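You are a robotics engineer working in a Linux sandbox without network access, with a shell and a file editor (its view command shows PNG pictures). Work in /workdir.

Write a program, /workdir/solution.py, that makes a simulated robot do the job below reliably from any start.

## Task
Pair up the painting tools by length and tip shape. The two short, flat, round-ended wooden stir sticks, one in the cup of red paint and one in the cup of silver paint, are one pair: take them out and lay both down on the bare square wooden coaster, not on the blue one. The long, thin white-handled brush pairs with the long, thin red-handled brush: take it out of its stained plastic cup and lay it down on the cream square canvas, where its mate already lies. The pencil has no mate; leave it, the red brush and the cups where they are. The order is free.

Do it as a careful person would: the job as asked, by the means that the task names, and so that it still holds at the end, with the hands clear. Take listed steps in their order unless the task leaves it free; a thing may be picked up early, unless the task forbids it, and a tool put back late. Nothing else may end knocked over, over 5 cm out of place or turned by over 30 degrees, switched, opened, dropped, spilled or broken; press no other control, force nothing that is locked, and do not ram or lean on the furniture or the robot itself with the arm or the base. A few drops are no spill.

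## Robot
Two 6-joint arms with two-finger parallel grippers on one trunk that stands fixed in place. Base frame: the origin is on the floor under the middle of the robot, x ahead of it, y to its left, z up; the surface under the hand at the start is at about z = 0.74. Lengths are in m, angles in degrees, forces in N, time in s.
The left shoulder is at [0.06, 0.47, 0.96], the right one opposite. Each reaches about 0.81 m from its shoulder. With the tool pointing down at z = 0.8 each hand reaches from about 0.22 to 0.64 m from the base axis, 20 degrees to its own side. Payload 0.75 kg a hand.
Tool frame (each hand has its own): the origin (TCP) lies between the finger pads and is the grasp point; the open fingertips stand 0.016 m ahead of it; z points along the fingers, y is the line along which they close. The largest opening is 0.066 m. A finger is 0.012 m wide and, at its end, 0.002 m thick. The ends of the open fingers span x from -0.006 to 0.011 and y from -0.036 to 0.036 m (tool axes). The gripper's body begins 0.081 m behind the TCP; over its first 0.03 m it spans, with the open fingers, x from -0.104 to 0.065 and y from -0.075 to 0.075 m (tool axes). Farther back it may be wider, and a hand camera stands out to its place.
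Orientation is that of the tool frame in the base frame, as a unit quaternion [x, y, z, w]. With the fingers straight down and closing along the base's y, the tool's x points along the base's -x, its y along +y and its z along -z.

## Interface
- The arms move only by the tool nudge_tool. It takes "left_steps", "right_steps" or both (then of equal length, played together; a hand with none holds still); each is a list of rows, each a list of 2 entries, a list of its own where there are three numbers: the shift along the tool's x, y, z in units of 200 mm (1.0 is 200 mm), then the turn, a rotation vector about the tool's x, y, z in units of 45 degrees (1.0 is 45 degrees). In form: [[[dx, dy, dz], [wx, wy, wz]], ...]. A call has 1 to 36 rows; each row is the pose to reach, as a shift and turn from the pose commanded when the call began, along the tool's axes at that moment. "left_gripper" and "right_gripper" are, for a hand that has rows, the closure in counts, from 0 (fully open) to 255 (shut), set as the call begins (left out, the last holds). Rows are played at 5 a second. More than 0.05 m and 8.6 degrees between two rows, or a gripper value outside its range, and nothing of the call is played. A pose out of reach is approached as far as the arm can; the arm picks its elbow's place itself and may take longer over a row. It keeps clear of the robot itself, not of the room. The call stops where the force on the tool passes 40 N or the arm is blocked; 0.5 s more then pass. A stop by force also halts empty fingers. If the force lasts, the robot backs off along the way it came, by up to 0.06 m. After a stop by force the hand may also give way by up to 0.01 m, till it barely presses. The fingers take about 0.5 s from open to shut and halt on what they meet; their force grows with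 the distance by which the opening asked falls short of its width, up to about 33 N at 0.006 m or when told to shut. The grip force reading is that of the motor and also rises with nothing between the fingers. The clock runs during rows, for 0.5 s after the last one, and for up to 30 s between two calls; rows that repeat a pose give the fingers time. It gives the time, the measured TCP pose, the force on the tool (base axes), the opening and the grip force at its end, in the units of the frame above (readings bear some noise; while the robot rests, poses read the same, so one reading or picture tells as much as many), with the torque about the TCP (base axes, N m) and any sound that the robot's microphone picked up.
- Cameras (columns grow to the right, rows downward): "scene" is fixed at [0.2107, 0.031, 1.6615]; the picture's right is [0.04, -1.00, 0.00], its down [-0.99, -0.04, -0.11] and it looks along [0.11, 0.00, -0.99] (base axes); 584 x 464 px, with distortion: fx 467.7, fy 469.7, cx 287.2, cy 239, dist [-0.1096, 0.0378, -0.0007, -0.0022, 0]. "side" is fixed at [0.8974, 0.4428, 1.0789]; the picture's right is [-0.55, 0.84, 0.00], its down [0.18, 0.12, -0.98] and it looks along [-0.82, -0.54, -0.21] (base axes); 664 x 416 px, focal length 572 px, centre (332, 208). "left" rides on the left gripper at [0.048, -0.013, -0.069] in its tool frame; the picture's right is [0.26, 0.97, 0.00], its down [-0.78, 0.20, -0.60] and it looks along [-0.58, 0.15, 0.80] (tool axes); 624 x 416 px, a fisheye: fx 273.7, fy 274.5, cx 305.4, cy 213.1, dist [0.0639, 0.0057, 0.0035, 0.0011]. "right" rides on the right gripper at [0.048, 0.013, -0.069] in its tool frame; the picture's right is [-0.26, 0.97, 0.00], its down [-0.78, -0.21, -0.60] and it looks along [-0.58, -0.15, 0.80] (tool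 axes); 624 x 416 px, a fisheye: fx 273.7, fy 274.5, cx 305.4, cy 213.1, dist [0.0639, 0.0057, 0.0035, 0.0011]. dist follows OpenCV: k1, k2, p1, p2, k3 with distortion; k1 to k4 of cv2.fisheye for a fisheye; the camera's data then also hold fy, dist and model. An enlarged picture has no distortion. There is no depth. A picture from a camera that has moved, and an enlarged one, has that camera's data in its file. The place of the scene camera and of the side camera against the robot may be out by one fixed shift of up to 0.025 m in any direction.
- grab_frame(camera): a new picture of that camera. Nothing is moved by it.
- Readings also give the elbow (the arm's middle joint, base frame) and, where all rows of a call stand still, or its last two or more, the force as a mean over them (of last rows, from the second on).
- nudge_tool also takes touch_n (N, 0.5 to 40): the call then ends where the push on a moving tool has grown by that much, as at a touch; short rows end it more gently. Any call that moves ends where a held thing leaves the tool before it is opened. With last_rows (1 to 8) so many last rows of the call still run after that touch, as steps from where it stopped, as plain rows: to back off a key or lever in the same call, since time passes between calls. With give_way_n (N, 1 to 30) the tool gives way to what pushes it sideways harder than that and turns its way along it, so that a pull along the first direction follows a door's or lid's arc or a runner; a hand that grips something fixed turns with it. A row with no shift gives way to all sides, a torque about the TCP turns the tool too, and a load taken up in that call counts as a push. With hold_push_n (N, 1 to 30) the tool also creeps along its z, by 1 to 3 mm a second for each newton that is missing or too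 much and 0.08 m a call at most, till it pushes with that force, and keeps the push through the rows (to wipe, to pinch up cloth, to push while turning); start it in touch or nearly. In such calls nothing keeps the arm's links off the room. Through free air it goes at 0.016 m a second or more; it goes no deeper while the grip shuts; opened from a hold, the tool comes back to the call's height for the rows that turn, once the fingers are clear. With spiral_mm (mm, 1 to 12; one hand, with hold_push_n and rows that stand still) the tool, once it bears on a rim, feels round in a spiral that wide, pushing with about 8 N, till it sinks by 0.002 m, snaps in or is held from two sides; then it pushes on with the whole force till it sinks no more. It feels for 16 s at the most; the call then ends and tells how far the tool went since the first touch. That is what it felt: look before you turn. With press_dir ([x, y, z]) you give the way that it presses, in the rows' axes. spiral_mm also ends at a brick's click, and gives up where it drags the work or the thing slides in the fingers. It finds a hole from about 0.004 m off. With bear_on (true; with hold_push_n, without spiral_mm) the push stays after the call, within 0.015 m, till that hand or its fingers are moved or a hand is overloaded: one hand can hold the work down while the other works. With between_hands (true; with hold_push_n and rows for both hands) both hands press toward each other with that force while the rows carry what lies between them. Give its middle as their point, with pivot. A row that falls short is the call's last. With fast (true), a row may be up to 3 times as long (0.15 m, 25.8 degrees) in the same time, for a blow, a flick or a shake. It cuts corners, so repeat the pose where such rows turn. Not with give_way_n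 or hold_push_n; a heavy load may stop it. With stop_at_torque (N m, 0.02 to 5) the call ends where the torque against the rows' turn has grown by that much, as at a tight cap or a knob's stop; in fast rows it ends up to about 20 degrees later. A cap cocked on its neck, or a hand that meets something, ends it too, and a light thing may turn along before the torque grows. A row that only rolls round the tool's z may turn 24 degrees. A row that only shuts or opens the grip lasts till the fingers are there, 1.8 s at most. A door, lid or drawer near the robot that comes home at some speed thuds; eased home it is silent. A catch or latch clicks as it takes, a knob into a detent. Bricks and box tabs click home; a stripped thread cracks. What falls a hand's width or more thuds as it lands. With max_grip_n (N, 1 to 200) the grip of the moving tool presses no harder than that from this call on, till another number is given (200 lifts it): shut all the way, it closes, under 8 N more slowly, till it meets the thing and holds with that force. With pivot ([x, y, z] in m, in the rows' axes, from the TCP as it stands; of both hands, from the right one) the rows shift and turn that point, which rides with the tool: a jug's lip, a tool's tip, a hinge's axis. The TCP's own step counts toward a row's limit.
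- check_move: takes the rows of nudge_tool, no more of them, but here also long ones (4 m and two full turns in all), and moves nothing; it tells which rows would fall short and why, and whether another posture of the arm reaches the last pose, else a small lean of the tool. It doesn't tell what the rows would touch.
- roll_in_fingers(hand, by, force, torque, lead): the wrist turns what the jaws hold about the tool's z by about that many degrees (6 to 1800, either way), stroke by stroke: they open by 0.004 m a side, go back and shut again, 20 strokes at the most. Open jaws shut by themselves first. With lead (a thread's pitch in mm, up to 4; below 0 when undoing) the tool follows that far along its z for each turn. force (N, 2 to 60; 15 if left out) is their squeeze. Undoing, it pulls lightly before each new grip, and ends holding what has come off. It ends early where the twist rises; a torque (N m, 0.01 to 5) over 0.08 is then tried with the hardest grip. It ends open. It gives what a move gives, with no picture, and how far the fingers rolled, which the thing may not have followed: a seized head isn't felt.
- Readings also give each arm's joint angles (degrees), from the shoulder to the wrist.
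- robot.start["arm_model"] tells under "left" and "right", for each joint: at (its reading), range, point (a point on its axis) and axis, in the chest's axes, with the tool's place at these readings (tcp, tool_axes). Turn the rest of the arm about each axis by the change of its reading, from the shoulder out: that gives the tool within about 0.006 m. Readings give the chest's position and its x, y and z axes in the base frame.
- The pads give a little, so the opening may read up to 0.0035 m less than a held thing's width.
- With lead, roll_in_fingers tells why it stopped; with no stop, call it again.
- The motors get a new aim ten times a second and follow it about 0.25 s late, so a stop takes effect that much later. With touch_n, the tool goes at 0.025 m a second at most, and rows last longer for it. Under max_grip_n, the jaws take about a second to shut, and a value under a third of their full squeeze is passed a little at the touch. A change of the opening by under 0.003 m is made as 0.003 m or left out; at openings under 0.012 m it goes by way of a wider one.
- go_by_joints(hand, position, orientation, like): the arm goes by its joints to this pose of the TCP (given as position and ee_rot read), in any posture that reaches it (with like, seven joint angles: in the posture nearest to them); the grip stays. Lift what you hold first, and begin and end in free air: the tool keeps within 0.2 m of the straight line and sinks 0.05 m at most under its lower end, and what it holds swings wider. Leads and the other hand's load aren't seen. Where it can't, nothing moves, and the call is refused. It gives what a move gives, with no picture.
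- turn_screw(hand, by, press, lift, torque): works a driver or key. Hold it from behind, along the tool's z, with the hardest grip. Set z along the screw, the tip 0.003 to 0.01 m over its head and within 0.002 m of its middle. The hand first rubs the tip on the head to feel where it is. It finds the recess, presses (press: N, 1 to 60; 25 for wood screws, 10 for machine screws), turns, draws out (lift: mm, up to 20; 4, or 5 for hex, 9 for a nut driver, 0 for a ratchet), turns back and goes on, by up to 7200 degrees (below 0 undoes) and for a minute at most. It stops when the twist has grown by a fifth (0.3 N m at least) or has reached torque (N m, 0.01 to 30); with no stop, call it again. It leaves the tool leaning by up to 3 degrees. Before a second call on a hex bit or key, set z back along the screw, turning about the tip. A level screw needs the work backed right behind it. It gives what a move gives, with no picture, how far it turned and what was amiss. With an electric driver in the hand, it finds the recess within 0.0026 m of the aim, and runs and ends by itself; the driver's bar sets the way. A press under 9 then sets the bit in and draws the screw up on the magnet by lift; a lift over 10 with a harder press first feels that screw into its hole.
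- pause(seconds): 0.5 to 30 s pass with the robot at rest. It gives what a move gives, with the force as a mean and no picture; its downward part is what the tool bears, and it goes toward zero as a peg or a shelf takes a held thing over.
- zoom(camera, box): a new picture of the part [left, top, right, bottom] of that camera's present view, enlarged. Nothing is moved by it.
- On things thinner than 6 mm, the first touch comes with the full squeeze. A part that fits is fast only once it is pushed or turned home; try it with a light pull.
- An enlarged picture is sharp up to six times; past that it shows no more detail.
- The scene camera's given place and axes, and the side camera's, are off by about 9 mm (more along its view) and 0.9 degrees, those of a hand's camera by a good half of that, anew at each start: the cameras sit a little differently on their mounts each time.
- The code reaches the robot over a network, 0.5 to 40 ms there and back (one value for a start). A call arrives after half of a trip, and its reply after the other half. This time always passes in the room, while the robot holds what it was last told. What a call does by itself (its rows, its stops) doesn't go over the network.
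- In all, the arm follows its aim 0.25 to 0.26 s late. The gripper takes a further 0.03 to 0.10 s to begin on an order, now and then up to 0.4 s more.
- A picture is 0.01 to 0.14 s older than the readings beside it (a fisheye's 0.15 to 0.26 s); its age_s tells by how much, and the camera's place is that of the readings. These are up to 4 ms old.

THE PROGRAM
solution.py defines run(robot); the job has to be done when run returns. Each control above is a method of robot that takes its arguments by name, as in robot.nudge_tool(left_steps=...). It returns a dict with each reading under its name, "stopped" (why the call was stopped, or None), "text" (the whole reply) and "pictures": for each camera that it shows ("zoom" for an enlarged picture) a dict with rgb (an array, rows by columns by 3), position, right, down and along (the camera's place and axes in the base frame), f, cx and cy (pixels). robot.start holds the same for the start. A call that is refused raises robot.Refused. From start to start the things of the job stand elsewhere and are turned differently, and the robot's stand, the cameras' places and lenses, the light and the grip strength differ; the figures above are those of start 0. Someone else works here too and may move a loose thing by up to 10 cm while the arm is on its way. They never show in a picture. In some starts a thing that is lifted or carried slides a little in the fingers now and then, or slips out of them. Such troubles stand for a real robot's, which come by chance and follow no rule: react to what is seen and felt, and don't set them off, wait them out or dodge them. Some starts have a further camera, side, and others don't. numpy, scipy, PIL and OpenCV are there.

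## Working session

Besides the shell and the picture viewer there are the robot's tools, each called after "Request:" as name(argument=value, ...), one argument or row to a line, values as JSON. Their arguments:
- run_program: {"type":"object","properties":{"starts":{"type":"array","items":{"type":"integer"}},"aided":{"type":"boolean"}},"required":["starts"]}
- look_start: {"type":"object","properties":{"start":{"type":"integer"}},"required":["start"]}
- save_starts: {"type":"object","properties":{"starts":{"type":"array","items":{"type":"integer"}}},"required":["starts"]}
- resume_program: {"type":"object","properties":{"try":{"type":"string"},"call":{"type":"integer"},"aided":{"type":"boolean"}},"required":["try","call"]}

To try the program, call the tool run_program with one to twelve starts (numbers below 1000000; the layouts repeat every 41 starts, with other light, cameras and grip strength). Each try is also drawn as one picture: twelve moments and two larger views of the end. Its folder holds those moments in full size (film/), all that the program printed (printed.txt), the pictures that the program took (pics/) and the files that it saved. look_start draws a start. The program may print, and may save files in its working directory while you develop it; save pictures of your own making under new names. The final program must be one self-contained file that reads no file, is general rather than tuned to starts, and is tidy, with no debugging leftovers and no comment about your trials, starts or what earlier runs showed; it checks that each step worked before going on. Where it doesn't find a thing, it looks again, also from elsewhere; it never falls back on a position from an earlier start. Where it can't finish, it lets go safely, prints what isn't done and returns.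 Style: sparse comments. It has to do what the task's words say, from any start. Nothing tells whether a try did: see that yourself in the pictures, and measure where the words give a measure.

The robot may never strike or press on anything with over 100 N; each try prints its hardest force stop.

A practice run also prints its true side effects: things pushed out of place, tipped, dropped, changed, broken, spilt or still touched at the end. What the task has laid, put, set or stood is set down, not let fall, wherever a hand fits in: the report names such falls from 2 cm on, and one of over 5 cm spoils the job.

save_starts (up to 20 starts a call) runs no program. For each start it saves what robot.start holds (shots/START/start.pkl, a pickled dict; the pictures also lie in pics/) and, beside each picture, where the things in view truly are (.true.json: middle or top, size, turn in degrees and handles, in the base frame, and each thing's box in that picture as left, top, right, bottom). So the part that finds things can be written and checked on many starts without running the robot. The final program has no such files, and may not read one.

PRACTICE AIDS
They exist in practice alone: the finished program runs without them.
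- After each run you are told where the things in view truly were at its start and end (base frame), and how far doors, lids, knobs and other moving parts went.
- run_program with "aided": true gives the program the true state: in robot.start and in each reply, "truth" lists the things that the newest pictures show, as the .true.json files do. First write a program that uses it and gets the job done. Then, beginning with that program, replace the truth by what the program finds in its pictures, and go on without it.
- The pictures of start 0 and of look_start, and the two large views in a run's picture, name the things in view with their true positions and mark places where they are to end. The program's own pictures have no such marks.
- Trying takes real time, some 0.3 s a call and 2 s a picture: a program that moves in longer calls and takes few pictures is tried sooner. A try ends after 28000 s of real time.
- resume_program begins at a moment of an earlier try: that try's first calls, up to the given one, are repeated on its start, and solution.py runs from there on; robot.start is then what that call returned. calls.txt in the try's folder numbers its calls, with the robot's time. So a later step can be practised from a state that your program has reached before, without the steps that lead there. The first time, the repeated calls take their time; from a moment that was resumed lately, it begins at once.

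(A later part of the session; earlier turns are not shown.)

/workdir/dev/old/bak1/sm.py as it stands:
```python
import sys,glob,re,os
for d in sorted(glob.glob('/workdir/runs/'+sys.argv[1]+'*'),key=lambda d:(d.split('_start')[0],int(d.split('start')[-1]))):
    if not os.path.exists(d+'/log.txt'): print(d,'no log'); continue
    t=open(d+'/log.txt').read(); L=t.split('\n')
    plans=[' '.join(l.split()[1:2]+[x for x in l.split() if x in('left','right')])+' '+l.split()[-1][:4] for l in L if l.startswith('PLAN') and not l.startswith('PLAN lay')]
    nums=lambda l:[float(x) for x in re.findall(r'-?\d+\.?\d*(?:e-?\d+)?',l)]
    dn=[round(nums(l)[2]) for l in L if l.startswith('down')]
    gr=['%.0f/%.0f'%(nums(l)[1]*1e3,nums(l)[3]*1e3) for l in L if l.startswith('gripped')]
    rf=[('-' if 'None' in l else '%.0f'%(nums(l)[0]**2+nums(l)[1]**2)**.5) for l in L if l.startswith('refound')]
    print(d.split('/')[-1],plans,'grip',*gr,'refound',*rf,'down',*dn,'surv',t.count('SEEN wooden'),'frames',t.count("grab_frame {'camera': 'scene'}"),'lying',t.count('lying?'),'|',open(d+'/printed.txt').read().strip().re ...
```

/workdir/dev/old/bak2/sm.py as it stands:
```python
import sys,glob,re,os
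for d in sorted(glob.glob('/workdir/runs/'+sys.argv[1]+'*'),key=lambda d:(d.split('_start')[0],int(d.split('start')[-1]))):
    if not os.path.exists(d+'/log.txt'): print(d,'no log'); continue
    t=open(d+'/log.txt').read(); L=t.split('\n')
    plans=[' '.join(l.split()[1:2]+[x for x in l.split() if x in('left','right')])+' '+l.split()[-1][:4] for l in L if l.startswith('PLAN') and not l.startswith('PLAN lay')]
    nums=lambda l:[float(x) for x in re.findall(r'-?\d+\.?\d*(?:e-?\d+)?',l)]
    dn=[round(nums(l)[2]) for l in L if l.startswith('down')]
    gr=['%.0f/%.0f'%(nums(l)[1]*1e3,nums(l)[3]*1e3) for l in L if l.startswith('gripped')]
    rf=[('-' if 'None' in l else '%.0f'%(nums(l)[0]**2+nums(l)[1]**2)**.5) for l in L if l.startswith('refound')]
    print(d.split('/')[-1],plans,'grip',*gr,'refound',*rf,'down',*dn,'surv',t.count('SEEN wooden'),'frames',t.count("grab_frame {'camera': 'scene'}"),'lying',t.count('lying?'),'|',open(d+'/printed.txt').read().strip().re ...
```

Request:
run_program(
  starts=[52,53,55,56,57,58,59,60,61,62,63,64],
)

```text
start 52: the program ran to its end; ended at 143 s after 87 calls; force stops 0; side effects: none; picture: runs/024_start52/film.png
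truly, at the start (base frame, m): red stir stick middle [0.296, -0.011, 0.791], turned -45.0 degrees; square coaster middle [0.501, -0.132, 0.743], turned -127.0 degrees; silver stir stick middle [0.333, -0.177, 0.791], turned 11.0 degrees; art brush middle [0.504, 0.108, 0.814], turned 110.0 degrees; stretched canvas middle [0.31, 0.2, 0.758], turned -90.0 degrees; craft brush middle [0.347, 0.2, 0.78], turned -90.0 degrees; red paint cup middle [0.31, 0.0, 0.768], turned -30.0 degrees; stained cup middle [0.48, 0.1, 0.771], turned -90.0 degrees; gold paint flip lid middle [0.532, 0.296, 0.836], turned to -0.0 degrees (shut 0.0, open 150.0); gold paint cap middle [0.532, 0.296, 0.824], turned -1.0 degrees; silver paint cup middle [0.33, -0.16, 0.768], turned -90.0 degrees; gold paint bottle middle [0.532, 0.296, 0.784], turned -1.0 degrees; pearl paint flip lid middle [0.557, 0.352, 0.836], turned to -0.0 degrees (shut 0.0, open 150.0); pencil middle [0.3, -0.25, 0.744], turned -90.0 degrees; pearl paint cap middle [0.557, 0.352, 0.824], turned -5.0 degrees; pearl paint bottle middle [0.557, 0.352, 0.784], turned -5.0 degrees
truly, at the end (base frame, m): red stir stick middle [0.503, -0.113, 0.747], turned -122.0 degrees; square coaster middle [0.503, -0.128, 0.743], turned -127.0 degrees; silver stir stick middle [0.485, -0.136, 0.747], turned -122.0 degrees; art brush middle [0.306, 0.132, 0.78], turned -78.0 degrees; stretched canvas middle [0.31, 0.201, 0.758], turned -90.0 degrees; black paint flip lid middle [0.455, -0.785, 0.836], turned to -0.0 degrees (shut 0.0, open 150.0); black paint cap middle [0.455, -0.785, 0.824], turned -115.0 degrees; white paint flip lid middle [0.501, -0.75, 0.836], turned to -0.0 degrees (shut 0.0, open 150.0); kitchen scale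 tare button middle [0.458, -0.49, 0.759], slid to -0.0 (shut 0.0, open 0.002); white paint cap middle [0.501, -0.75, 0.824], turned -101.0 degrees; blue paint flip lid middle [0.547, -0.715, 0.836], turned to -0.0 degrees (shut 0.0, open 150.0); blue paint cap middle [0.547, -0.715, 0.824], turned -87.0 degrees; black paint bottle middle [0.455, -0.785, 0.784], turned -115.0 degrees; round blank middle [0.505, -0.605, 0.743], turned -90.0 degrees; white paint bottle middle [0.501, -0.75, 0.784], turned -101.0 degrees; blue paint bottle middle [0.547, -0.715, 0.784], turned -87.0 degrees
truly, parts that move: gold paint flip lid turns from 0 (shut) to 150 (open) degrees: -0 at the start, -0 to -0 on the way, -0 at the end; pearl paint flip lid turns from 0 (shut) to 150 (open) degrees: -0 at the start, -0 to -0 on the way, -0 at the end; black paint flip lid turns from 0 (shut) to 150 (open) degrees: -0 at the start, -0 to -0 on the way, -0 at the end; kitchen scale tare button slides from 0 (shut) to 2 (open) mm: -0 at the start, -0 to -0 on the way, -0 at the end; white paint flip lid turns from 0 (shut) to 150 (open) degrees: -0 at the start, -0 to -0 on the way, -0 at the end; blue paint flip lid turns from 0 (shut) to 150 (open) degrees: -0 at the start, -0 to -0 on the way, -0 at the end

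start 53: the program ran to its end; ended at 147 s after 96 calls; force stops 0; side effects: none; picture: runs/024_start53/film.png
truly, at the start (base frame, m): red stir stick middle [0.296, 0.039, 0.791], turned -45.0 degrees; square coaster middle [0.499, 0.035, 0.743], turned 167.0 degrees; silver stir stick middle [0.333, -0.127, 0.791], turned 11.0 degrees; art brush middle [0.504, 0.158, 0.814], turned 110.0 degrees; stretched canvas middle [0.31, 0.25, 0.758], turned -90.0 degrees; silver paint cup middle [0.33, -0.11, 0.768], turned -90.0 degrees; craft brush middle [0.348, 0.25, 0.78], turned -90.0 degrees; pencil middle [0.3, -0.2, 0.744], turned -90.0 degrees; red paint cup middle [0.31, 0.05, 0.768], turned -30.0 degrees; gold paint flip lid middle [0.532, 0.346, 0.836], turned to -0.0 degrees (shut 0.0, open 150.0); gold paint cap middle [0.532, 0.346, 0.824], turned -1.0 degrees; sponge middle [0.495, -0.225, 0.756]; stained cup middle [0.48, 0.15, 0.771], turned -90.0 degrees; pearl paint flip lid middle [0.557, 0.402, 0.836], turned to -0.0 degrees (shut 0.0, open 150.0); pearl paint cap middle [0.557, 0.402, 0.824], turned -5.0 degrees; gold paint bottle middle [0.532, 0.346, 0.784], turned -1.0 degrees
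truly, at the end (base frame, m): red stir stick middle [0.49, 0.05, 0.747], turned -81.0 degrees; square coaster middle [0.494, 0.039, 0.743], turned 167.0 degrees; silver stir stick middle [0.5, 0.023, 0.747], turned -69.0 degrees; art brush middle [0.316, 0.212, 0.78], turned -79.0 degrees; stretched canvas middle [0.31, 0.25, 0.758], turned -90.0 degrees; black paint flip lid middle [0.455, -0.735, 0.836], turned to -0.0 degrees (shut 0.0, open 150.0); black paint cap middle [0.455, -0.735, 0.824], turned -115.0 degrees; white paint flip lid middle [0.501, -0.7, 0.836], turned to -0.0 degrees (shut 0.0, open 150.0); white paint cap middle [0.501, -0.7, 0.824], turned -101.0 degrees; blue paint flip lid middle [0.547, -0.665, 0.836], turned to -0.0 degrees (shut 0.0, open 150.0); black paint bottle middle [0.455, -0.735, 0.784], turned -115.0 degrees; blue paint cap middle [0.547, -0.665, 0.824], turned -87.0 degrees; kitchen scale tare button middle [0.458, -0.44, 0.759], slid to -0.0 (shut 0.0, open 0.002); white paint bottle middle [0.501, -0.7, 0.784], turned -101.0 degrees; round blank middle [0.505, -0.555, 0.743], turned -90.0 degrees; blue paint bottle middle [0.547, -0.665, 0.784], turned -87.0 degrees
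truly, parts that move: gold paint flip lid turns from 0 (shut) to 150 (open) degrees: -0 at the start, -0 to -0 on the way, -0 at the end; pearl paint flip lid turns from 0 (shut) to 150 (open) degrees: -0 at the start, -0 to -0 on the way, -0 at the end; black paint flip lid turns from 0 (shut) to 150 (open) degrees: -0 at the start, -0 to -0 on the way, -0 at the end; white paint flip lid turns from 0 (shut) to 150 (open) degrees: -0 at the start, -0 to -0 on the way, -0 at the end; kitchen scale tare button slides from 0 (shut) to 2 (open) mm: -0 at the start, -0 to -0 on the way, -0 at the end; blue paint flip lid turns from 0 (shut) to 150 (open) degrees: -0 at the start, -0 to -0 on the way, -0 at the end

start 55: the program ran to its end; ended at 146 s after 89 calls; force stops 0; side effects: none; picture: runs/024_start55/film.png
truly, at the start (base frame, m): red stir stick middle [0.346, 0.039, 0.791], turned -45.0 degrees; square coaster middle [0.571, -0.049, 0.743], turned 42.0 degrees; silver stir stick middle [0.383, -0.127, 0.791], turned 11.0 degrees; art brush middle [0.554, 0.158, 0.814], turned 110.0 degrees; stretched canvas middle [0.36, 0.25, 0.758], turned -90.0 degrees; craft brush middle [0.397, 0.25, 0.78], turned -90.0 degrees; gold paint flip lid middle [0.582, 0.346, 0.836], turned to -0.0 degrees (shut 0.0, open 150.0); gold paint cap middle [0.582, 0.346, 0.824], turned -1.0 degrees; stained cup middle [0.53, 0.15, 0.771], turned -90.0 degrees; pearl paint flip lid middle [0.607, 0.402, 0.836], turned to -0.0 degrees (shut 0.0, open 150.0); gold paint bottle middle [0.582, 0.346, 0.784], turned -1.0 degrees; pearl paint cap middle [0.607, 0.402, 0.824], turned -5.0 degrees; silver paint cup middle [0.38, -0.11, 0.768], turned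 -90.0 degrees; red paint cup middle [0.36, 0.05, 0.768], turned -30.0 degrees; pearl paint bottle middle [0.607, 0.402, 0.784], turned -5.0 degrees; pencil middle [0.35, -0.2, 0.744], turned -90.0 degrees
truly, at the end (base frame, m): red stir stick middle [0.571, -0.041, 0.747], turned -89.0 degrees; square coaster middle [0.568, -0.051, 0.743], turned 42.0 degrees; silver stir stick middle [0.567, -0.07, 0.747], turned -76.0 degrees; art brush middle [0.386, 0.215, 0.78], turned -78.0 degrees; stretched canvas middle [0.36, 0.25, 0.758], turned -90.0 degrees; black paint flip lid middle [0.505, -0.735, 0.836], turned to -0.0 degrees (shut 0.0, open 150.0); black paint cap middle [0.505, -0.735, 0.824], turned -115.0 degrees; white paint flip lid middle [0.551, -0.7, 0.836], turned to -0.0 degrees (shut 0.0, open 150.0); white paint cap middle [0.551, -0.7, 0.824], turned -101.0 degrees; black paint bottle middle [0.505, -0.735, 0.784], turned -115.0 degrees; kitchen scale tare button middle [0.508, -0.44, 0.759], slid to -0.0 (shut 0.0, open 0.002); blue paint flip lid middle [0.597, -0.665, 0.836], turned to -0.0 degrees (shut 0.0, open 150.0); blue paint cap middle [0.597, -0.665, 0.824], turned -87.0 degrees; white paint bottle middle [0.551, -0.7, 0.784], turned -101.0 degrees; round blank middle [0.555, -0.555, 0.743], turned -90.0 degrees; blue paint bottle middle [0.597, -0.665, 0.784], turned -87.0 degrees
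truly, parts that move: gold paint flip lid turns from 0 (shut) to 150 (open) degrees: -0 at the start, -0 to -0 on the way, -0 at the end; pearl paint flip lid turns from 0 (shut) to 150 (open) degrees: -0 at the start, -0 to -0 on the way, -0 at the end; white paint flip lid turns from 0 (shut) to 150 (open) degrees: -0 at the start, -0 to -0 on the way, -0 at the end; kitchen scale tare button slides from 0 (shut) to 2 (open) mm: -0 at the start, -0 to -0 on the way, -0 at the end; black paint flip lid turns from 0 (shut) to 150 (open) degrees: -0 at the start, -0 to -0 on the way, -0 at the end; blue paint flip lid turns from 0 (shut) to 150 (open) degrees: -0 at the start, -0 to -0 on the way, -0 at the end

start 56: the program ran to its end; ended at 158 s after 98 calls; force stops 0; side effects: none; picture: runs/024_start56/film.png
truly, at the start (base frame, m): red stir stick middle [0.346, 0.039, 0.791], turned -45.0 degrees; square coaster middle [0.593, -0.097, 0.743], turned 77.0 degrees; silver stir stick middle [0.383, -0.127, 0.791], turned 11.0 degrees; art brush middle [0.554, 0.158, 0.814], turned 110.0 degrees; stretched canvas middle [0.36, 0.25, 0.758], turned -90.0 degrees; red paint cup middle [0.36, 0.05, 0.768], turned -30.0 degrees; craft brush middle [0.397, 0.25, 0.78], turned -90.0 degrees; silver paint cup middle [0.38, -0.11, 0.768], turned -90.0 degrees; stained cup middle [0.53, 0.15, 0.771], turned -90.0 degrees; pencil middle [0.35, -0.2, 0.744], turned -90.0 degrees; gold paint flip lid middle [0.582, 0.346, 0.836], turned to -0.0 degrees (shut 0.0, open 150.0); gold paint cap middle [0.582, 0.346, 0.824], turned -1.0 degrees; gold paint bottle middle [0.582, 0.346, 0.784], turned -1.0 degrees; sponge middle [0.545, -0.225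, 0.756]; pearl paint flip lid middle [0.607, 0.402, 0.836], turned to -0.0 degrees (shut 0.0, open 150.0); pearl paint cap middle [0.607, 0.402, 0.824], turned -5.0 degrees
truly, at the end (base frame, m): red stir stick middle [0.588, -0.086, 0.747], turned -99.0 degrees; square coaster middle [0.59, -0.095, 0.743], turned 78.0 degrees; silver stir stick middle [0.584, -0.11, 0.747], turned -97.0 degrees; art brush middle [0.361, 0.209, 0.78], turned -80.0 degrees; stretched canvas middle [0.36, 0.252, 0.758], turned -90.0 degrees; black paint flip lid middle [0.505, -0.735, 0.836], turned to -0.0 degrees (shut 0.0, open 150.0); black paint cap middle [0.505, -0.735, 0.824], turned -115.0 degrees; white paint flip lid middle [0.551, -0.7, 0.836], turned to -0.0 degrees (shut 0.0, open 150.0); white paint cap middle [0.551, -0.7, 0.824], turned -101.0 degrees; black paint bottle middle [0.505, -0.735, 0.784], turned -115.0 degrees; kitchen scale tare button middle [0.508, -0.44, 0.759], slid to -0.0 (shut 0.0, open 0.002); blue paint flip lid middle [0.597, -0.665, 0.836], turned to -0.0 degrees (shut 0.0, open 150.0); blue paint cap middle [0.597, -0.665, 0.824], turned -87.0 degrees; white paint bottle middle [0.551, -0.7, 0.784], turned -101.0 degrees; round blank middle [0.555, -0.555, 0.743], turned -90.0 degrees; blue paint bottle middle [0.597, -0.665, 0.784], turned -87.0 degrees
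truly, parts that move: gold paint flip lid turns from 0 (shut) to 150 (open) degrees: -0 at the start, -0 to -0 on the way, -0 at the end; pearl paint flip lid turns from 0 (shut) to 150 (open) degrees: -0 at the start, -0 to -0 on the way, -0 at the end; black paint flip lid turns from 0 (shut) to 150 (open) degrees: -0 at the start, -0 to -0 on the way, -0 at the end; white paint flip lid turns from 0 (shut) to 150 (open) degrees: -0 at the start, -0 to -0 on the way, -0 at the end; kitchen scale tare button slides from 0 (shut) to 2 (open) mm: -0 at the start, -0 to -0 on the way, -0 at the end; blue paint flip lid turns from 0 (shut) to 150 (open) degrees: -0 at the start, -0 to -0 on the way, -0 at the end

start 57: the program ran to its end; ended at 147 s after 92 calls; force stops 0; side effects: none; picture: runs/024_start57/film.png
truly, at the start (base frame, m): red stir stick middle [0.346, 0.039, 0.791], turned -45.0 degrees; square coaster middle [0.492, -0.013, 0.743], turned 157.0 degrees; silver stir stick middle [0.383, -0.127, 0.791], turned 11.0 degrees; art brush middle [0.554, 0.158, 0.814], turned 110.0 degrees; stretched canvas middle [0.36, 0.25, 0.758], turned -90.0 degrees; silver paint cup middle [0.38, -0.11, 0.768], turned -90.0 degrees; craft brush middle [0.397, 0.25, 0.78], turned -90.0 degrees; pencil middle [0.35, -0.2, 0.744], turned -90.0 degrees; red paint cup middle [0.36, 0.05, 0.768], turned -30.0 degrees; stained cup middle [0.53, 0.15, 0.771], turned -90.0 degrees; gold paint flip lid middle [0.582, 0.346, 0.836], turned to -0.0 degrees (shut 0.0, open 150.0); gold paint cap middle [0.582, 0.346, 0.824], turned -1.0 degrees; sponge middle [0.545, -0.225, 0.756]; gold paint bottle middle [0.582, 0.346, 0.784], turned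 -1.0 degrees; pearl paint flip lid middle [0.607, 0.402, 0.836], turned to -0.0 degrees (shut 0.0, open 150.0); pearl paint cap middle [0.607, 0.402, 0.824], turned -5.0 degrees
truly, at the end (base frame, m): red stir stick middle [0.484, -0.008, 0.747], turned -174.0 degrees; square coaster middle [0.494, -0.015, 0.743], turned 156.0 degrees; silver stir stick middle [0.506, -0.014, 0.747], turned -3.0 degrees; art brush middle [0.352, 0.206, 0.78], turned 88.0 degrees; stretched canvas middle [0.36, 0.25, 0.758], turned -90.0 degrees; black paint flip lid middle [0.505, -0.735, 0.836], turned to -0.0 degrees (shut 0.0, open 150.0); black paint cap middle [0.505, -0.735, 0.824], turned -115.0 degrees; white paint flip lid middle [0.551, -0.7, 0.836], turned to -0.0 degrees (shut 0.0, open 150.0); white paint cap middle [0.551, -0.7, 0.824], turned -101.0 degrees; black paint bottle middle [0.505, -0.735, 0.784], turned -115.0 degrees; blue paint flip lid middle [0.597, -0.665, 0.836], turned to -0.0 degrees (shut 0.0, open 150.0); kitchen scale tare button middle [0.508, -0.44, 0.759], slid to -0.0 (shut 0.0, open 0.002); blue paint cap middle [0.597, -0.665, 0.824], turned -87.0 degrees; white paint bottle middle [0.551, -0.7, 0.784], turned -101.0 degrees; round blank middle [0.555, -0.555, 0.743], turned -90.0 degrees; blue paint bottle middle [0.597, -0.665, 0.784], turned -87.0 degrees
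truly, parts that move: gold paint flip lid turns from 0 (shut) to 150 (open) degrees: -0 at the start, -0 to -0 on the way, -0 at the end; pearl paint flip lid turns from 0 (shut) to 150 (open) degrees: -0 at the start, -0 to -0 on the way, -0 at the end; black paint flip lid turns from 0 (shut) to 150 (open) degrees: -0 at the start, -0 to -0 on the way, -0 at the end; kitchen scale tare button slides from 0 (shut) to 2 (open) mm: -0 at the start, -0 to -0 on the way, -0 at the end; blue paint flip lid turns from 0 (shut) to 150 (open) degrees: -0 at the start, -0 to -0 on the way, -0 at the end; white paint flip lid turns from 0 (shut) to 150 (open) degrees: -0 at the start, -0 to -0 on the way, -0 at the end

start 58: the program ran to its end; ended at 143 s after 91 calls; force stops 0; side effects: none; picture: runs/024_start58/film.png
truly, at the start (base frame, m): red stir stick middle [0.296, -0.011, 0.791], turned -45.0 degrees; square coaster middle [0.451, -0.039, 0.743], turned -78.0 degrees; silver stir stick middle [0.333, -0.177, 0.791], turned 11.0 degrees; art brush middle [0.504, 0.108, 0.814], turned 110.0 degrees; stretched canvas middle [0.31, 0.2, 0.758], turned -90.0 degrees; silver paint cup middle [0.33, -0.16, 0.768], turned -90.0 degrees; red paint cup middle [0.31, 0.0, 0.768], turned -30.0 degrees; craft brush middle [0.348, 0.2, 0.78], turned -90.0 degrees; pencil middle [0.3, -0.25, 0.744], turned -90.0 degrees; stained cup middle [0.48, 0.1, 0.771], turned -90.0 degrees; gold paint flip lid middle [0.532, 0.296, 0.836], turned to -0.0 degrees (shut 0.0, open 150.0); sponge middle [0.495, -0.275, 0.756]; gold paint cap middle [0.532, 0.296, 0.824], turned -1.0 degrees; gold paint bottle middle [0.532, 0.296, 0.784], turned -1.0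 degrees; pearl paint flip lid middle [0.557, 0.352, 0.836], turned to -0.0 degrees (shut 0.0, open 150.0); pearl paint cap middle [0.557, 0.352, 0.824], turned -5.0 degrees
truly, at the end (base frame, m): red stir stick middle [0.454, -0.021, 0.747], turned -149.0 degrees; square coaster middle [0.445, -0.042, 0.743], turned -78.0 degrees; silver stir stick middle [0.434, -0.05, 0.747], turned 37.0 degrees; art brush middle [0.319, 0.161, 0.78], turned -84.0 degrees; stretched canvas middle [0.31, 0.199, 0.758], turned -90.0 degrees; black paint flip lid middle [0.455, -0.785, 0.836], turned to -0.0 degrees (shut 0.0, open 150.0); black paint cap middle [0.455, -0.785, 0.824], turned -115.0 degrees; kitchen scale tare button middle [0.458, -0.49, 0.759], slid to -0.0 (shut 0.0, open 0.002); white paint flip lid middle [0.501, -0.75, 0.836], turned to -0.0 degrees (shut 0.0, open 150.0); white paint cap middle [0.501, -0.75, 0.824], turned -101.0 degrees; blue paint flip lid middle [0.547, -0.715, 0.836], turned to -0.0 degrees (shut 0.0, open 150.0); blue paint cap middle [0.547, -0.715, 0.824], turned -87.0 degrees; black paint bottle middle [0.455, -0.785, 0.784], turned -115.0 degrees; round blank middle [0.505, -0.605, 0.743], turned -90.0 degrees; white paint bottle middle [0.501, -0.75, 0.784], turned -101.0 degrees; blue paint bottle middle [0.547, -0.715, 0.784], turned -87.0 degrees
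truly, parts that move: gold paint flip lid turns from 0 (shut) to 150 (open) degrees: -0 at the start, -0 to -0 on the way, -0 at the end; pearl paint flip lid turns from 0 (shut) to 150 (open) degrees: -0 at the start, -0 to -0 on the way, -0 at the end; black paint flip lid turns from 0 (shut) to 150 (open) degrees: -0 at the start, -0 to -0 on the way, -0 at the end; kitchen scale tare button slides from 0 (shut) to 2 (open) mm: -0 at the start, -0 to -0 on the way, -0 at the end; white paint flip lid turns from 0 (shut) to 150 (open) degrees: -0 at the start, -0 to -0 on the way, -0 at the end; blue paint flip lid turns from 0 (shut) to 150 (open) degrees: -0 at the start, -0 to -0 on the way, -0 at the end

start 59: the program ran to its end; ended at 151 s after 97 calls; force stops 0; side effects: none; picture: runs/024_start59/film.png
truly, at the start (base frame, m): red stir stick middle [0.296, 0.039, 0.791], turned -45.0 degrees; square coaster middle [0.51, -0.049, 0.743], turned 119.0 degrees; silver stir stick middle [0.333, -0.127, 0.791], turned 11.0 degrees; art brush middle [0.504, 0.158, 0.814], turned 110.0 degrees; stretched canvas middle [0.31, 0.25, 0.758], turned -90.0 degrees; craft brush middle [0.348, 0.25, 0.78], turned -90.0 degrees; silver paint cup middle [0.33, -0.11, 0.768], turned -90.0 degrees; gold paint flip lid middle [0.532, 0.346, 0.836], turned to -0.0 degrees (shut 0.0, open 150.0); gold paint cap middle [0.532, 0.346, 0.824], turned -1.0 degrees; pencil middle [0.3, -0.2, 0.744], turned -90.0 degrees; stained cup middle [0.48, 0.15, 0.771], turned -90.0 degrees; red paint cup middle [0.31, 0.05, 0.768], turned -30.0 degrees; gold paint bottle middle [0.532, 0.346, 0.784], turned -1.0 degrees; pearl paint flip lid middle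 [0.557, 0.402, 0.836], turned to -0.0 degrees (shut 0.0, open 150.0); sponge middle [0.495, -0.225, 0.756]; pearl paint cap middle [0.557, 0.402, 0.824], turned -5.0 degrees
truly, at the end (base frame, m): red stir stick middle [0.514, -0.028, 0.747], turned -119.0 degrees; square coaster middle [0.507, -0.049, 0.743], turned 119.0 degrees; silver stir stick middle [0.508, -0.056, 0.747], turned -107.0 degrees; art brush middle [0.294, 0.195, 0.78], turned -75.0 degrees; stretched canvas middle [0.31, 0.251, 0.758], turned -90.0 degrees; black paint flip lid middle [0.455, -0.735, 0.836], turned to -0.0 degrees (shut 0.0, open 150.0); black paint cap middle [0.455, -0.735, 0.824], turned -115.0 degrees; white paint flip lid middle [0.501, -0.7, 0.836], turned to -0.0 degrees (shut 0.0, open 150.0); white paint cap middle [0.501, -0.7, 0.824], turned -101.0 degrees; blue paint flip lid middle [0.547, -0.665, 0.836], turned to -0.0 degrees (shut 0.0, open 150.0); black paint bottle middle [0.455, -0.735, 0.784], turned -115.0 degrees; blue paint cap middle [0.547, -0.665, 0.824], turned -87.0 degrees; kitchen scale tare button middle [0.458, -0.44, 0.759], slid to -0.0 (shut 0.0, open 0.002); white paint bottle middle [0.501, -0.7, 0.784], turned -101.0 degrees; round blank middle [0.505, -0.555, 0.743], turned -90.0 degrees; blue paint bottle middle [0.547, -0.665, 0.784], turned -87.0 degrees
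truly, parts that move: gold paint flip lid turns from 0 (shut) to 150 (open) degrees: -0 at the start, -0 to -0 on the way, -0 at the end; pearl paint flip lid turns from 0 (shut) to 150 (open) degrees: -0 at the start, -0 to -0 on the way, -0 at the end; black paint flip lid turns from 0 (shut) to 150 (open) degrees: -0 at the start, -0 to -0 on the way, -0 at the end; white paint flip lid turns from 0 (shut) to 150 (open) degrees: -0 at the start, -0 to -0 on the way, -0 at the end; kitchen scale tare button slides from 0 (shut) to 2 (open) mm: -0 at the start, -0 to -0 on the way, -0 at the end; blue paint flip lid turns from 0 (shut) to 150 (open) degrees: -0 at the start, -0 to -0 on the way, -0 at the end

start 60: the program ran to its end; ended at 319 s after 303 calls; force stops 0; side effects: none; picture: runs/024_start60/film.png
truly, at the start (base frame, m): red stir stick middle [0.296, 0.089, 0.791], turned -45.0 degrees; square coaster middle [0.466, 0.076, 0.743], turned 148.0 degrees; silver stir stick middle [0.333, -0.077, 0.791], turned 11.0 degrees; art brush middle [0.504, 0.208, 0.814], turned 110.0 degrees; stretched canvas middle [0.31, 0.3, 0.758], turned -90.0 degrees; silver paint cup middle [0.33, -0.06, 0.768], turned -90.0 degrees; craft brush middle [0.347, 0.3, 0.78], turned -90.0 degrees; red paint cup middle [0.31, 0.1, 0.768], turned -30.0 degrees; pencil middle [0.3, -0.15, 0.744], turned -90.0 degrees; gold paint flip lid middle [0.532, 0.396, 0.836], turned to -0.0 degrees (shut 0.0, open 150.0); sponge middle [0.495, -0.175, 0.756]; gold paint cap middle [0.532, 0.396, 0.824], turned -1.0 degrees; stained cup middle [0.48, 0.2, 0.771], turned -90.0 degrees; pearl paint flip lid middle [0.557, 0.452, 0.836], turned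 to -0.0 degrees (shut 0.0, open 150.0); pearl paint cap middle [0.557, 0.452, 0.824], turned -5.0 degrees; gold paint bottle middle [0.532, 0.396, 0.784], turned -1.0 degrees
truly, at the end (base frame, m): red stir stick middle [0.468, 0.068, 0.747], turned -60.0 degrees; square coaster middle [0.467, 0.075, 0.743], turned 148.0 degrees; silver stir stick middle [0.458, 0.089, 0.747], turned -59.0 degrees; art brush middle [0.504, 0.208, 0.814], turned 110.0 degrees; stretched canvas middle [0.31, 0.3, 0.758], turned -90.0 degrees; black paint flip lid middle [0.455, -0.685, 0.836], turned to -0.0 degrees (shut 0.0, open 150.0); black paint cap middle [0.455, -0.685, 0.824], turned -115.0 degrees; white paint flip lid middle [0.501, -0.65, 0.836], turned to -0.0 degrees (shut 0.0, open 150.0); white paint cap middle [0.501, -0.65, 0.824], turned -101.0 degrees; black paint bottle middle [0.455, -0.685, 0.784], turned -115.0 degrees; blue paint flip lid middle [0.547, -0.615, 0.836], turned to -0.0 degrees (shut 0.0, open 150.0); blue paint cap middle [0.547, -0.615, 0.824], turned -87.0 degrees; white paint bottle middle [0.501, -0.65, 0.784], turned -101.0 degrees; pearl paint flip lid middle [0.557, 0.452, 0.836], turned to -0.0 degrees (shut 0.0, open 150.0); gold paint flip lid middle [0.532, 0.396, 0.836], turned to -0.0 degrees (shut 0.0, open 150.0); pearl paint cap middle [0.557, 0.452, 0.824], turned -5.0 degrees
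truly, parts that move: gold paint flip lid turns from 0 (shut) to 150 (open) degrees: -0 at the start, -0 to -0 on the way, -0 at the end; pearl paint flip lid turns from 0 (shut) to 150 (open) degrees: -0 at the start, -0 to -0 on the way, -0 at the end; black paint flip lid turns from 0 (shut) to 150 (open) degrees: -0 at the start, -0 to -0 on the way, -0 at the end; white paint flip lid turns from 0 (shut) to 150 (open) degrees: -0 at the start, -0 to -0 on the way, -0 at the end; blue paint flip lid turns from 0 (shut) to 150 (open) degrees: -0 at the start, -0 to -0 on the way, -0 at the end; kitchen scale tare button slides from 0 (shut) to 2 (open) mm: -0 at the start, -0 to -0 on the way, -0 at the end
Not done: the white brush is not seen lying on the canvas.

start 61: the program ran to its end; ended at 216 s after 166 calls; force stops 0; side effects: none; picture: runs/024_start61/film.png
truly, at the start (base frame, m): red stir stick middle [0.296, 0.089, 0.791], turned -45.0 degrees; square coaster middle [0.548, 0.002, 0.743], turned 35.0 degrees; silver stir stick middle [0.333, -0.077, 0.791], turned 11.0 degrees; art brush middle [0.504, 0.208, 0.814], turned 110.0 degrees; stretched canvas middle [0.31, 0.3, 0.758], turned -90.0 degrees; gold paint flip lid middle [0.532, 0.396, 0.836], turned to -0.0 degrees (shut 0.0, open 150.0); gold paint cap middle [0.532, 0.396, 0.824], turned -1.0 degrees; craft brush middle [0.347, 0.3, 0.78], turned -90.0 degrees; silver paint cup middle [0.33, -0.06, 0.768], turned -90.0 degrees; pearl paint flip lid middle [0.557, 0.452, 0.836], turned to -0.0 degrees (shut 0.0, open 150.0); stained cup middle [0.48, 0.2, 0.771], turned -90.0 degrees; pearl paint cap middle [0.557, 0.452, 0.824], turned -5.0 degrees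; red paint cup middle [0.31, 0.1, 0.768], turned -30.0 degrees; gold paint bottle middle [0.532, 0.396, 0.784], turned -1.0 degrees; pencil middle [0.3, -0.15, 0.744], turned -90.0 degrees; pearl paint bottle middle [0.557, 0.452, 0.784], turned -5.0 degrees
truly, at the end (base frame, m): red stir stick middle [0.552, 0.011, 0.747], turned -107.0 degrees; square coaster middle [0.549, -0.002, 0.743], turned 36.0 degrees; silver stir stick middle [0.55, -0.015, 0.747], turned -93.0 degrees; art brush middle [0.325, 0.262, 0.78], turned -76.0 degrees; stretched canvas middle [0.31, 0.3, 0.758], turned -90.0 degrees; black paint flip lid middle [0.455, -0.685, 0.836], turned to -0.0 degrees (shut 0.0, open 150.0); black paint cap middle [0.455, -0.685, 0.824], turned -115.0 degrees; white paint flip lid middle [0.501, -0.65, 0.836], turned to -0.0 degrees (shut 0.0, open 150.0); white paint cap middle [0.501, -0.65, 0.824], turned -101.0 degrees; black paint bottle middle [0.455, -0.685, 0.784], turned -115.0 degrees; blue paint flip lid middle [0.547, -0.615, 0.836], turned to -0.0 degrees (shut 0.0, open 150.0); blue paint cap middle [0.547, -0.615, 0.824], turned -87.0 degrees; white paint bottle middle [0.501, -0.65, 0.784], turned -101.0 degrees; pearl paint flip lid middle [0.557, 0.452, 0.836], turned to -0.0 degrees (shut 0.0, open 150.0); gold paint flip lid middle [0.532, 0.396, 0.836], turned to -0.0 degrees (shut 0.0, open 150.0); pearl paint cap middle [0.557, 0.452, 0.824], turned -5.0 degrees
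truly, parts that move: gold paint flip lid turns from 0 (shut) to 150 (open) degrees: -0 at the start, -0 to -0 on the way, -0 at the end; pearl paint flip lid turns from 0 (shut) to 150 (open) degrees: -0 at the start, -0 to -0 on the way, -0 at the end; black paint flip lid turns from 0 (shut) to 150 (open) degrees: -0 at the start, -0 to -0 on the way, -0 at the end; white paint flip lid turns from 0 (shut) to 150 (open) degrees: -0 at the start, -0 to -0 on the way, -0 at the end; kitchen scale tare button slides from 0 (shut) to 2 (open) mm: -0 at the start, -0 to -0 on the way, -0 at the end; blue paint flip lid turns from 0 (shut) to 150 (open) degrees: -0 at the start, -0 to -0 on the way, -0 at the end

start 62: the program ran to its end; ended at 158 s after 102 calls; force stops 0; side effects: none; picture: runs/024_start62/film.png
truly, at the start (base frame, m): red stir stick middle [0.346, 0.089, 0.791], turned -45.0 degrees; square coaster middle [0.537, -0.028, 0.743], turned -140.0 degrees; silver stir stick middle [0.383, -0.077, 0.791], turned 11.0 degrees; art brush middle [0.554, 0.208, 0.814], turned 110.0 degrees; stretched canvas middle [0.36, 0.3, 0.758], turned -90.0 degrees; silver paint cup middle [0.38, -0.06, 0.768], turned -90.0 degrees; pencil middle [0.35, -0.15, 0.744], turned -90.0 degrees; red paint cup middle [0.36, 0.1, 0.768], turned -30.0 degrees; sponge middle [0.545, -0.175, 0.756]; craft brush middle [0.397, 0.3, 0.78], turned -90.0 degrees; sanding block middle [0.645, -0.175, 0.755], turned -86.0 degrees; stained cup middle [0.53, 0.2, 0.771], turned -90.0 degrees; gold paint flip lid middle [0.582, 0.396, 0.836], turned to -0.0 degrees (shut 0.0, open 150.0); gold paint cap middle [0.582, 0.396, 0.824], turned -1.0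 degrees; kitchen scale tare button middle [0.508, -0.39, 0.759], slid to -0.0 (shut 0.0, open 0.002); kitchen scale middle [0.573, -0.345, 0.749], turned -90.0 degrees
truly, at the end (base frame, m): red stir stick middle [0.557, -0.017, 0.747], turned -166.0 degrees; square coaster middle [0.54, -0.024, 0.743], turned -140.0 degrees; silver stir stick middle [0.525, -0.023, 0.747], turned 6.0 degrees; art brush middle [0.356, 0.253, 0.78], turned -79.0 degrees; stretched canvas middle [0.36, 0.3, 0.758], turned -90.0 degrees; black paint flip lid middle [0.505, -0.685, 0.836], turned to -0.0 degrees (shut 0.0, open 150.0); black paint cap middle [0.505, -0.685, 0.824], turned -115.0 degrees; white paint flip lid middle [0.551, -0.65, 0.836], turned to -0.0 degrees (shut 0.0, open 150.0); white paint cap middle [0.551, -0.65, 0.824], turned -101.0 degrees; black paint bottle middle [0.505, -0.685, 0.784], turned -115.0 degrees; blue paint flip lid middle [0.597, -0.615, 0.836], turned to -0.0 degrees (shut 0.0, open 150.0); white paint bottle middle [0.551, -0.65, 0.784], turned -101.0 degrees; blue paint cap middle [0.597, -0.615, 0.824], turned -87.0 degrees; craft brush middle [0.397, 0.299, 0.78], turned -90.0 degrees; pearl paint flip lid middle [0.607, 0.452, 0.836], turned to -0.0 degrees (shut 0.0, open 150.0); kitchen scale tare button middle [0.508, -0.39, 0.759], slid to -0.0 (shut 0.0, open 0.002)
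truly, parts that move: gold paint flip lid turns from 0 (shut) to 150 (open) degrees: -0 at the start, -0 to -0 on the way, -0 at the end; kitchen scale tare button slides from 0 (shut) to 2 (open) mm: -0 at the start, -0 to -0 on the way, -0 at the end; black paint flip lid turns from 0 (shut) to 150 (open) degrees: -0 at the start, -0 to -0 on the way, -0 at the end; white paint flip lid turns from 0 (shut) to 150 (open) degrees: -0 at the start, -0 to -0 on the way, -0 at the end; blue paint flip lid turns from 0 (shut) to 150 (open) degrees: -0 at the start, -0 to -0 on the way, -0 at the end; pearl paint flip lid turns from 0 (shut) to 150 (open) degrees: -0 at the start, -0 to -0 on the way, -0 at the end

start 63: the program ran to its end; ended at 140 s after 88 calls; force stops 0; side effects: none; picture: runs/024_start63/film.png
truly, at the start (base frame, m): red stir stick middle [0.296, -0.011, 0.791], turned -45.0 degrees; square coaster middle [0.508, -0.066, 0.743], turned -165.0 degrees; silver stir stick middle [0.333, -0.177, 0.791], turned 11.0 degrees; art brush middle [0.504, 0.108, 0.814], turned 110.0 degrees; stretched canvas middle [0.31, 0.2, 0.758], turned -90.0 degrees; craft brush middle [0.347, 0.2, 0.78], turned -90.0 degrees; gold paint flip lid middle [0.532, 0.296, 0.836], turned to -0.0 degrees (shut 0.0, open 150.0); gold paint cap middle [0.532, 0.296, 0.824], turned -1.0 degrees; stained cup middle [0.48, 0.1, 0.771], turned -90.0 degrees; pearl paint flip lid middle [0.557, 0.352, 0.836], turned to -0.0 degrees (shut 0.0, open 150.0); gold paint bottle middle [0.532, 0.296, 0.784], turned -1.0 degrees; pearl paint cap middle [0.557, 0.352, 0.824], turned -5.0 degrees; silver paint cup middle [0.33, -0.16, 0.768], turned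 -90.0 degrees; red paint cup middle [0.31, 0.0, 0.768], turned -30.0 degrees; pearl paint bottle middle [0.557, 0.352, 0.784], turned -5.0 degrees; pencil middle [0.3, -0.25, 0.744], turned -90.0 degrees
truly, at the end (base frame, m): red stir stick middle [0.505, -0.057, 0.747], turned -109.0 degrees; square coaster middle [0.508, -0.064, 0.743], turned -166.0 degrees; silver stir stick middle [0.503, -0.08, 0.747], turned -98.0 degrees; art brush middle [0.311, 0.154, 0.78], turned -84.0 degrees; stretched canvas middle [0.31, 0.199, 0.758], turned -90.0 degrees; black paint flip lid middle [0.455, -0.785, 0.836], turned to -0.0 degrees (shut 0.0, open 150.0); black paint cap middle [0.455, -0.785, 0.824], turned -115.0 degrees; white paint flip lid middle [0.501, -0.75, 0.836], turned to -0.0 degrees (shut 0.0, open 150.0); kitchen scale tare button middle [0.458, -0.49, 0.759], slid to -0.0 (shut 0.0, open 0.002); white paint cap middle [0.501, -0.75, 0.824], turned -101.0 degrees; blue paint flip lid middle [0.547, -0.715, 0.836], turned to -0.0 degrees (shut 0.0, open 150.0); blue paint cap middle [0.547, -0.715, 0.824], turned -87.0 degrees; black paint bottle middle [0.455, -0.785, 0.784], turned -115.0 degrees; round blank middle [0.505, -0.605, 0.743], turned -90.0 degrees; white paint bottle middle [0.501, -0.75, 0.784], turned -101.0 degrees; blue paint bottle middle [0.547, -0.715, 0.784], turned -87.0 degrees
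truly, parts that move: gold paint flip lid turns from 0 (shut) to 150 (open) degrees: -0 at the start, -0 to -0 on the way, -0 at the end; pearl paint flip lid turns from 0 (shut) to 150 (open) degrees: -0 at the start, -0 to -0 on the way, -0 at the end; black paint flip lid turns from 0 (shut) to 150 (open) degrees: -0 at the start, -0 to -0 on the way, -0 at the end; kitchen scale tare button slides from 0 (shut) to 2 (open) mm: -0 at the start, -0 to -0 on the way, -0 at the end; white paint flip lid turns from 0 (shut) to 150 (open) degrees: -0 at the start, -0 to -0 on the way, -0 at the end; blue paint flip lid turns from 0 (shut) to 150 (open) degrees: -0 at the start, -0 to -0 on the way, -0 at the end

start 64: the program ran to its end; ended at 147 s after 91 calls; force stops 0; side effects: none; picture: runs/024_start64/film.png
truly, at the start (base frame, m): red stir stick middle [0.296, -0.061, 0.791], turned -45.0 degrees; square coaster middle [0.594, -0.172, 0.743], turned -120.0 degrees; silver stir stick middle [0.333, -0.227, 0.791], turned 11.0 degrees; art brush middle [0.504, 0.058, 0.814], turned 110.0 degrees; stretched canvas middle [0.31, 0.15, 0.758], turned -90.0 degrees; silver paint cup middle [0.33, -0.21, 0.768], turned -90.0 degrees; red paint cup middle [0.31, -0.05, 0.768], turned -30.0 degrees; craft brush middle [0.347, 0.15, 0.78], turned -90.0 degrees; pencil middle [0.3, -0.3, 0.744], turned -90.0 degrees; stained cup middle [0.48, 0.05, 0.771], turned -90.0 degrees; sponge middle [0.495, -0.325, 0.756]; gold paint flip lid middle [0.532, 0.246, 0.836], turned to -0.0 degrees (shut 0.0, open 150.0); gold paint cap middle [0.532, 0.246, 0.824], turned -1.0 degrees; gold paint bottle middle [0.532, 0.246, 0.784], turned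 -1.0 degrees; sanding block middle [0.595, -0.325, 0.755], turned -86.0 degrees; pearl paint flip lid middle [0.557, 0.302, 0.836], turned to -0.0 degrees (shut 0.0, open 150.0)
truly, at the end (base frame, m): red stir stick middle [0.586, -0.149, 0.747], turned -103.0 degrees; square coaster middle [0.591, -0.167, 0.743], turned -121.0 degrees; silver stir stick middle [0.584, -0.176, 0.747], turned -106.0 degrees; art brush middle [0.306, 0.106, 0.78], turned 84.0 degrees; stretched canvas middle [0.309, 0.149, 0.758], turned -90.0 degrees; kitchen scale tare button middle [0.458, -0.54, 0.759], slid to -0.0 (shut 0.0, open 0.002); black paint flip lid middle [0.455, -0.835, 0.836], turned to -0.0 degrees (shut 0.0, open 150.0); white paint flip lid middle [0.501, -0.8, 0.836], turned to -0.0 degrees (shut 0.0, open 150.0); black paint cap middle [0.455, -0.835, 0.824], turned -115.0 degrees; white paint cap middle [0.501, -0.8, 0.824], turned -101.0 degrees; round blank middle [0.505, -0.655, 0.743], turned -90.0 degrees; blue paint flip lid middle [0.547, -0.765, 0.836], turned to -0.0 degrees (shut 0.0, open 150.0); kitchen scale middle [0.523, -0.495, 0.749], turned -90.0 degrees; blue paint cap middle [0.547, -0.765, 0.824], turned -87.0 degrees; black paint bottle middle [0.455, -0.835, 0.784], turned -115.0 degrees; pencil middle [0.3, -0.3, 0.744], turned -90.0 degrees
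truly, parts that move: gold paint flip lid turns from 0 (shut) to 150 (open) degrees: -0 at the start, -0 to -0 on the way, -0 at the end; pearl paint flip lid turns from 0 (shut) to 150 (open) degrees: -0 at the start, -0 to -0 on the way, -0 at the end; kitchen scale tare button slides from 0 (shut) to 2 (open) mm: -0 at the start, -0 to -0 on the way, -0 at the end; black paint flip lid turns from 0 (shut) to 150 (open) degrees: -0 at the start, -0 to -0 on the way, -0 at the end; white paint flip lid turns from 0 (shut) to 150 (open) degrees: -0 at the start, -0 to -0 on the way, -0 at the end; blue paint flip lid turns from 0 (shut) to 150 (open) degrees: -0 at the start, -0 to -0 on the way, -0 at the end
```

```bash
cd /workdir && python3 dev/sm.py 024; grep -nE "guess canvas|square canvas|^SEEN|^PLAN|grab_frame" runs/024_start60/log.txt | sed -E 's/ +/ /g' | cut -c1-190 | head -50
```

```text
024_start52 surv 4 frames 4  | white l 62/50/0.0/0.0/0.028 c0.50 g5.5/50/1 rf30 dn-2  | silver r 62/20/0.0/0.0/0.028 c0.71 g7.6/19/2 rf8 dn-0  | red r 46/20/0.0/0.0/0.028 c1.14 g7.7/20/-1 rf9 dn2
024_start53 surv 4 frames 4  | white l 62/50/0.0/0.0/0.028 c0.58 g5.8/54/1 rf4 dn-0  | silver r 58/20/0.0/0.0/0.028 c0.45 g8.7/21/3 rf7 dn-4  | red l 58/20/0.0/0.0/0.028 c0.26 g8.4/22/5 rf6 dn1
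024_start55 surv 4 frames 4  | white l 62/50/0.0/0.0/0.028 c0.52 g5.9/47/3 rf12 dn-0  | silver r 54/20/0.0/0.0/0.028 c4.09 g8.1/22/2 rf4 dn3  | red r 34/20/0.0/0.0/0.028 c3.72 g8.6/17/-2 rf1 dn4
024_start56 surv 5 frames 5  | white l 70/50/0.0/0.0/0.028 c0.67 g5.6/47/4 rf- rf- dn-5  | silver r 54/20/0.0/0.0/0.028 c4.38 g8.2/22/2 rf10 dn2  | red r 34/20/0.0/0.0/0.028 c4.43 g7.6/14/-4 rf8 dn8
024_start57 surv 4 frames 4  | white l 66/50/0.0/0.0/0.028 c0.99 g5.9/50/3 rf6 dn-0  | silver r 58/20/0.0/0.0/0.028 c0.88 g6.5/18/-2 rf8 dn1  | red l 66/20/0.0/0.0/0.028 c0.78 g6.2/18/-0 rf8 dn5
024_start58 surv 4 frames 4  | white l 62/50/0.0/0.0/0.028 c0.41 g6.7/50/4 rf4 dn-3  | silver r 62/20/0.0/0.0/0.028 c0.71 g8.6/24/3 rf2 dn1  | red l 70/20/0.0/0.0/0.028 c0.71 g7.2/22/5 rf4 dn2
024_start59 surv 4 frames 4  | white l 66/50/0.0/0.0/0.028 c0.44 g5.3/50/0 rf29 dn-5  | silver r 62/20/0.0/0.0/0.028 c0.63 g6.2/22/-2 rf5 dn4  | red l 54/20/0.0/0.0/0.028 c0.78 g8.7/25/7 rf15 dn1
024_start60 surv 3 frames 6  | silver l 66/20/0.0/0.0/0.028 c0.80 g8.3/17/3 rf6 dn1  | red l 70/20/0.0/0.0/0.028 c0.69 g6.1/20/0 rf1 dn1
024_start61 surv 4 frames 5  | silver r 54/20/0.0/0.0/0.028 c2.46 g7.4/22/-1 rf6 dn9  | white l 66/50/0.0/0.0/0.028 c0.47 g5.1/50/-0 rf8 dn0  | red l 50/20/0.0/0.0/0.028 c0.58 g8.3/17/2 rf8 dn2
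024_start62 surv 5 frames 5  | white l 70/50/0.0/0.0/0.028 c0.68 g5.1/54/0 rf- rf- dn-2  | silver r 58/20/0.0/0.0/0.028 c4.78 g8.5/19/6 rf7 dn3  | red l 50/20/0.0/0.0/0.028 c2.24 g8.2/26/7 rf2 dn2
024_start63 surv 4 frames 4  | white l 62/50/0.0/0.0/0.028 c0.85 g5.3/54/-1 rf6 dn-0  | silver r 58/20/0.0/0.0/0.028 c0.76 g7.0/19/-1 rf7 dn1  | red r 50/20/0.0/0.0/0.028 c1.01 g7.3/17/-2 rf4 dn3
024_start64 surv 4 frames 4  | white l 70/50/0.0/0.0/0.028 c0.91 g5.9/48/4 rf2 dn-6  | silver r 58/20/0.0/0.0/0.028 c0.52 g7.4/21/0 rf6 dn-2  | red r 54/20/0.0/0.0/0.028 c0.59 g8.2/20/0 rf7 dn1
3: pic 0 call 3 grab_frame {'camera': 'scene'}
9: guess canvas 1.1311 [0.345 0.315 0.776]
11: square canvas [0.345 0.315 0.776] [-0.254 1.406 -4.15 ] [-0.248 -0.413 0.005] [0.738 0.99 0.992 0.988] 0.9184
12: guess canvas 0.9488 [0.323 0.113 0.776]
58: pic 15 call 18 grab_frame {'camera': 'scene'}
60: guess canvas 1.1496 [0.345 0.315 0.776]
62: square canvas [0.345 0.315 0.776] [-0.244 1.385 -4.039] [-0.273 -0.404 0.007] [0.736 0.99 0.992 0.989] 0.9184
63: guess canvas 0.9593 [0.323 0.113 0.776]
104: pic 27 call 31 grab_frame {'camera': 'right'}
106: pic 28 call 32 grab_frame {'camera': 'right'}
108: guess canvas 0.7646 [ 0.425 -0.145 0.776]
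110: square canvas [ 0.425 -0.145 0.776] [1.085 2.73 5.152] [ 0.037 -0.074 1.445] [0.196 0.797 0.3 0.218] 0.8324
111: guess canvas 0.739 [ 0.565 -0.025 0.776]
113: square canvas [ 0.565 -0.025 0.776] [ 4.124 -0.681 1.461] [-4.086 2.902 -1.591] [0.269 0.124 0.158 0.658] 0.8821
114: guess canvas 0.7172 [ 0.622 -0.022 0.776]
116: square canvas [ 0.622 -0.022 0.776] [-0.587 -1.002 2.964] [-1.171 1.785 0.089] [0.1 0.099 0.109 0.63 ] 0.8562
152: pic 40 call 46 grab_frame {'camera': 'left'}
154: pic 41 call 47 grab_frame {'camera': 'left'}
156: guess canvas 0.8347 [0.37 0.292 0.776]
158: square canvas [0.37 0.292 0.776] [-1.257 4.45 3.453] [-3.462 1.999 2.721] [0.837 0.446 0.65 0.196] 0.8776
159: guess canvas 0.8336 [0.328 0.295 0.776]
161: square canvas [0.328 0.295 0.776] [ 1.408 8.815 -5.671] [-0.851 -0.262 -0.227] [0.988 0.989 0.881 0.929] 0.9184
162: guess canvas 0.8307 [0.417 0.395 0.776]
201: pic 53 call 61 grab_frame {'camera': 'right'}
203: pic 54 call 62 grab_frame {'camera': 'right'}
205: guess canvas 0.8321 [ 0.333 -0.22 0.776]
207: square canvas [ 0.333 -0.22 0.776] [ 2.478 0.493 14.059] [ 2.389 -1.236 -1.56 ] [0.478 0.002 0.249 0. ] 0.9283
208: guess canvas 0.7481 [ 0.552 -0.13 0.776]
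210: square canvas [ 0.552 -0.13 0.776] [13.276 3.753 -2.429] [-3.848 1.894 -5.284] [0.31 0.128 0.23 0.5 ] 0.4722
211: guess canvas 0.6957 [ 0.41 -0.162 0.776]
213: square canvas [ 0.41 -0.162 0.776] [ 4.89 -0.658 0.931] [ 0.133 -0.123 0.874] [0.187 0.1 0.848 0.344] 0.8461
252: pic 67 call 77 grab_frame {'camera': 'left'}
254: guess canvas 1.1193 [0.32 0.295 0.776]
256: square canvas [0.32 0.295 0.776] [ 0.41 1.531 -3.104] [-0.283 -0.546 -0.591] [0.997 0.993 0.967 0.647] 0.913
257: guess canvas 0.8736 [0.315 0.21 0.776]
301:SEEN wooden coaster [0.501 0.091 0.746] 58 False
302:SEEN canvas [0.32 0.296 0.776] 86 False
303:SEEN silver stir stick [ 0.366 -0.061 0.791] 97 True False
304:SEEN red stir stick [0.33 0.104 0.791] 38 True False
305:PLAN silver stir stick 26 left 66 0.02 0.0/0.0/0.028 [0.506 0.079 0.746] 383.3609 0.0 0.8025
322:PLAN lay silver stir stick [0.462 0.094 0.746] 393.3609 0.0 0.6047
326: pic 83 call 103 grab_frame {'camera': 'left'}
347: pic 84 call 113 grab_frame {'camera': 'scene'}
353: guess canvas 1.1463 [0.315 0.3 0.776]
355: square canvas [0.315 0.3 0.776] [-0.04 2.293 -4.131] [-0.244 -0.416 0.001] [0.748 0.99 0.992 0.986] 0.9184
356: guess canvas 0.9586 [0.292 0.098 0.776]
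403: pic 98 call 127 grab_frame {'camera': 'scene'}
405: guess canvas 1.1465 [0.315 0.3 0.776]
407: square canvas [0.315 0.3 0.776] [-0.042 2.296 -4.182] [-0.224 -0.417 -0. ] [0.731 0.989 0.992 0.987] 0.9184
408: guess canvas 0.9594 [0.292 0.098 0.776]
```

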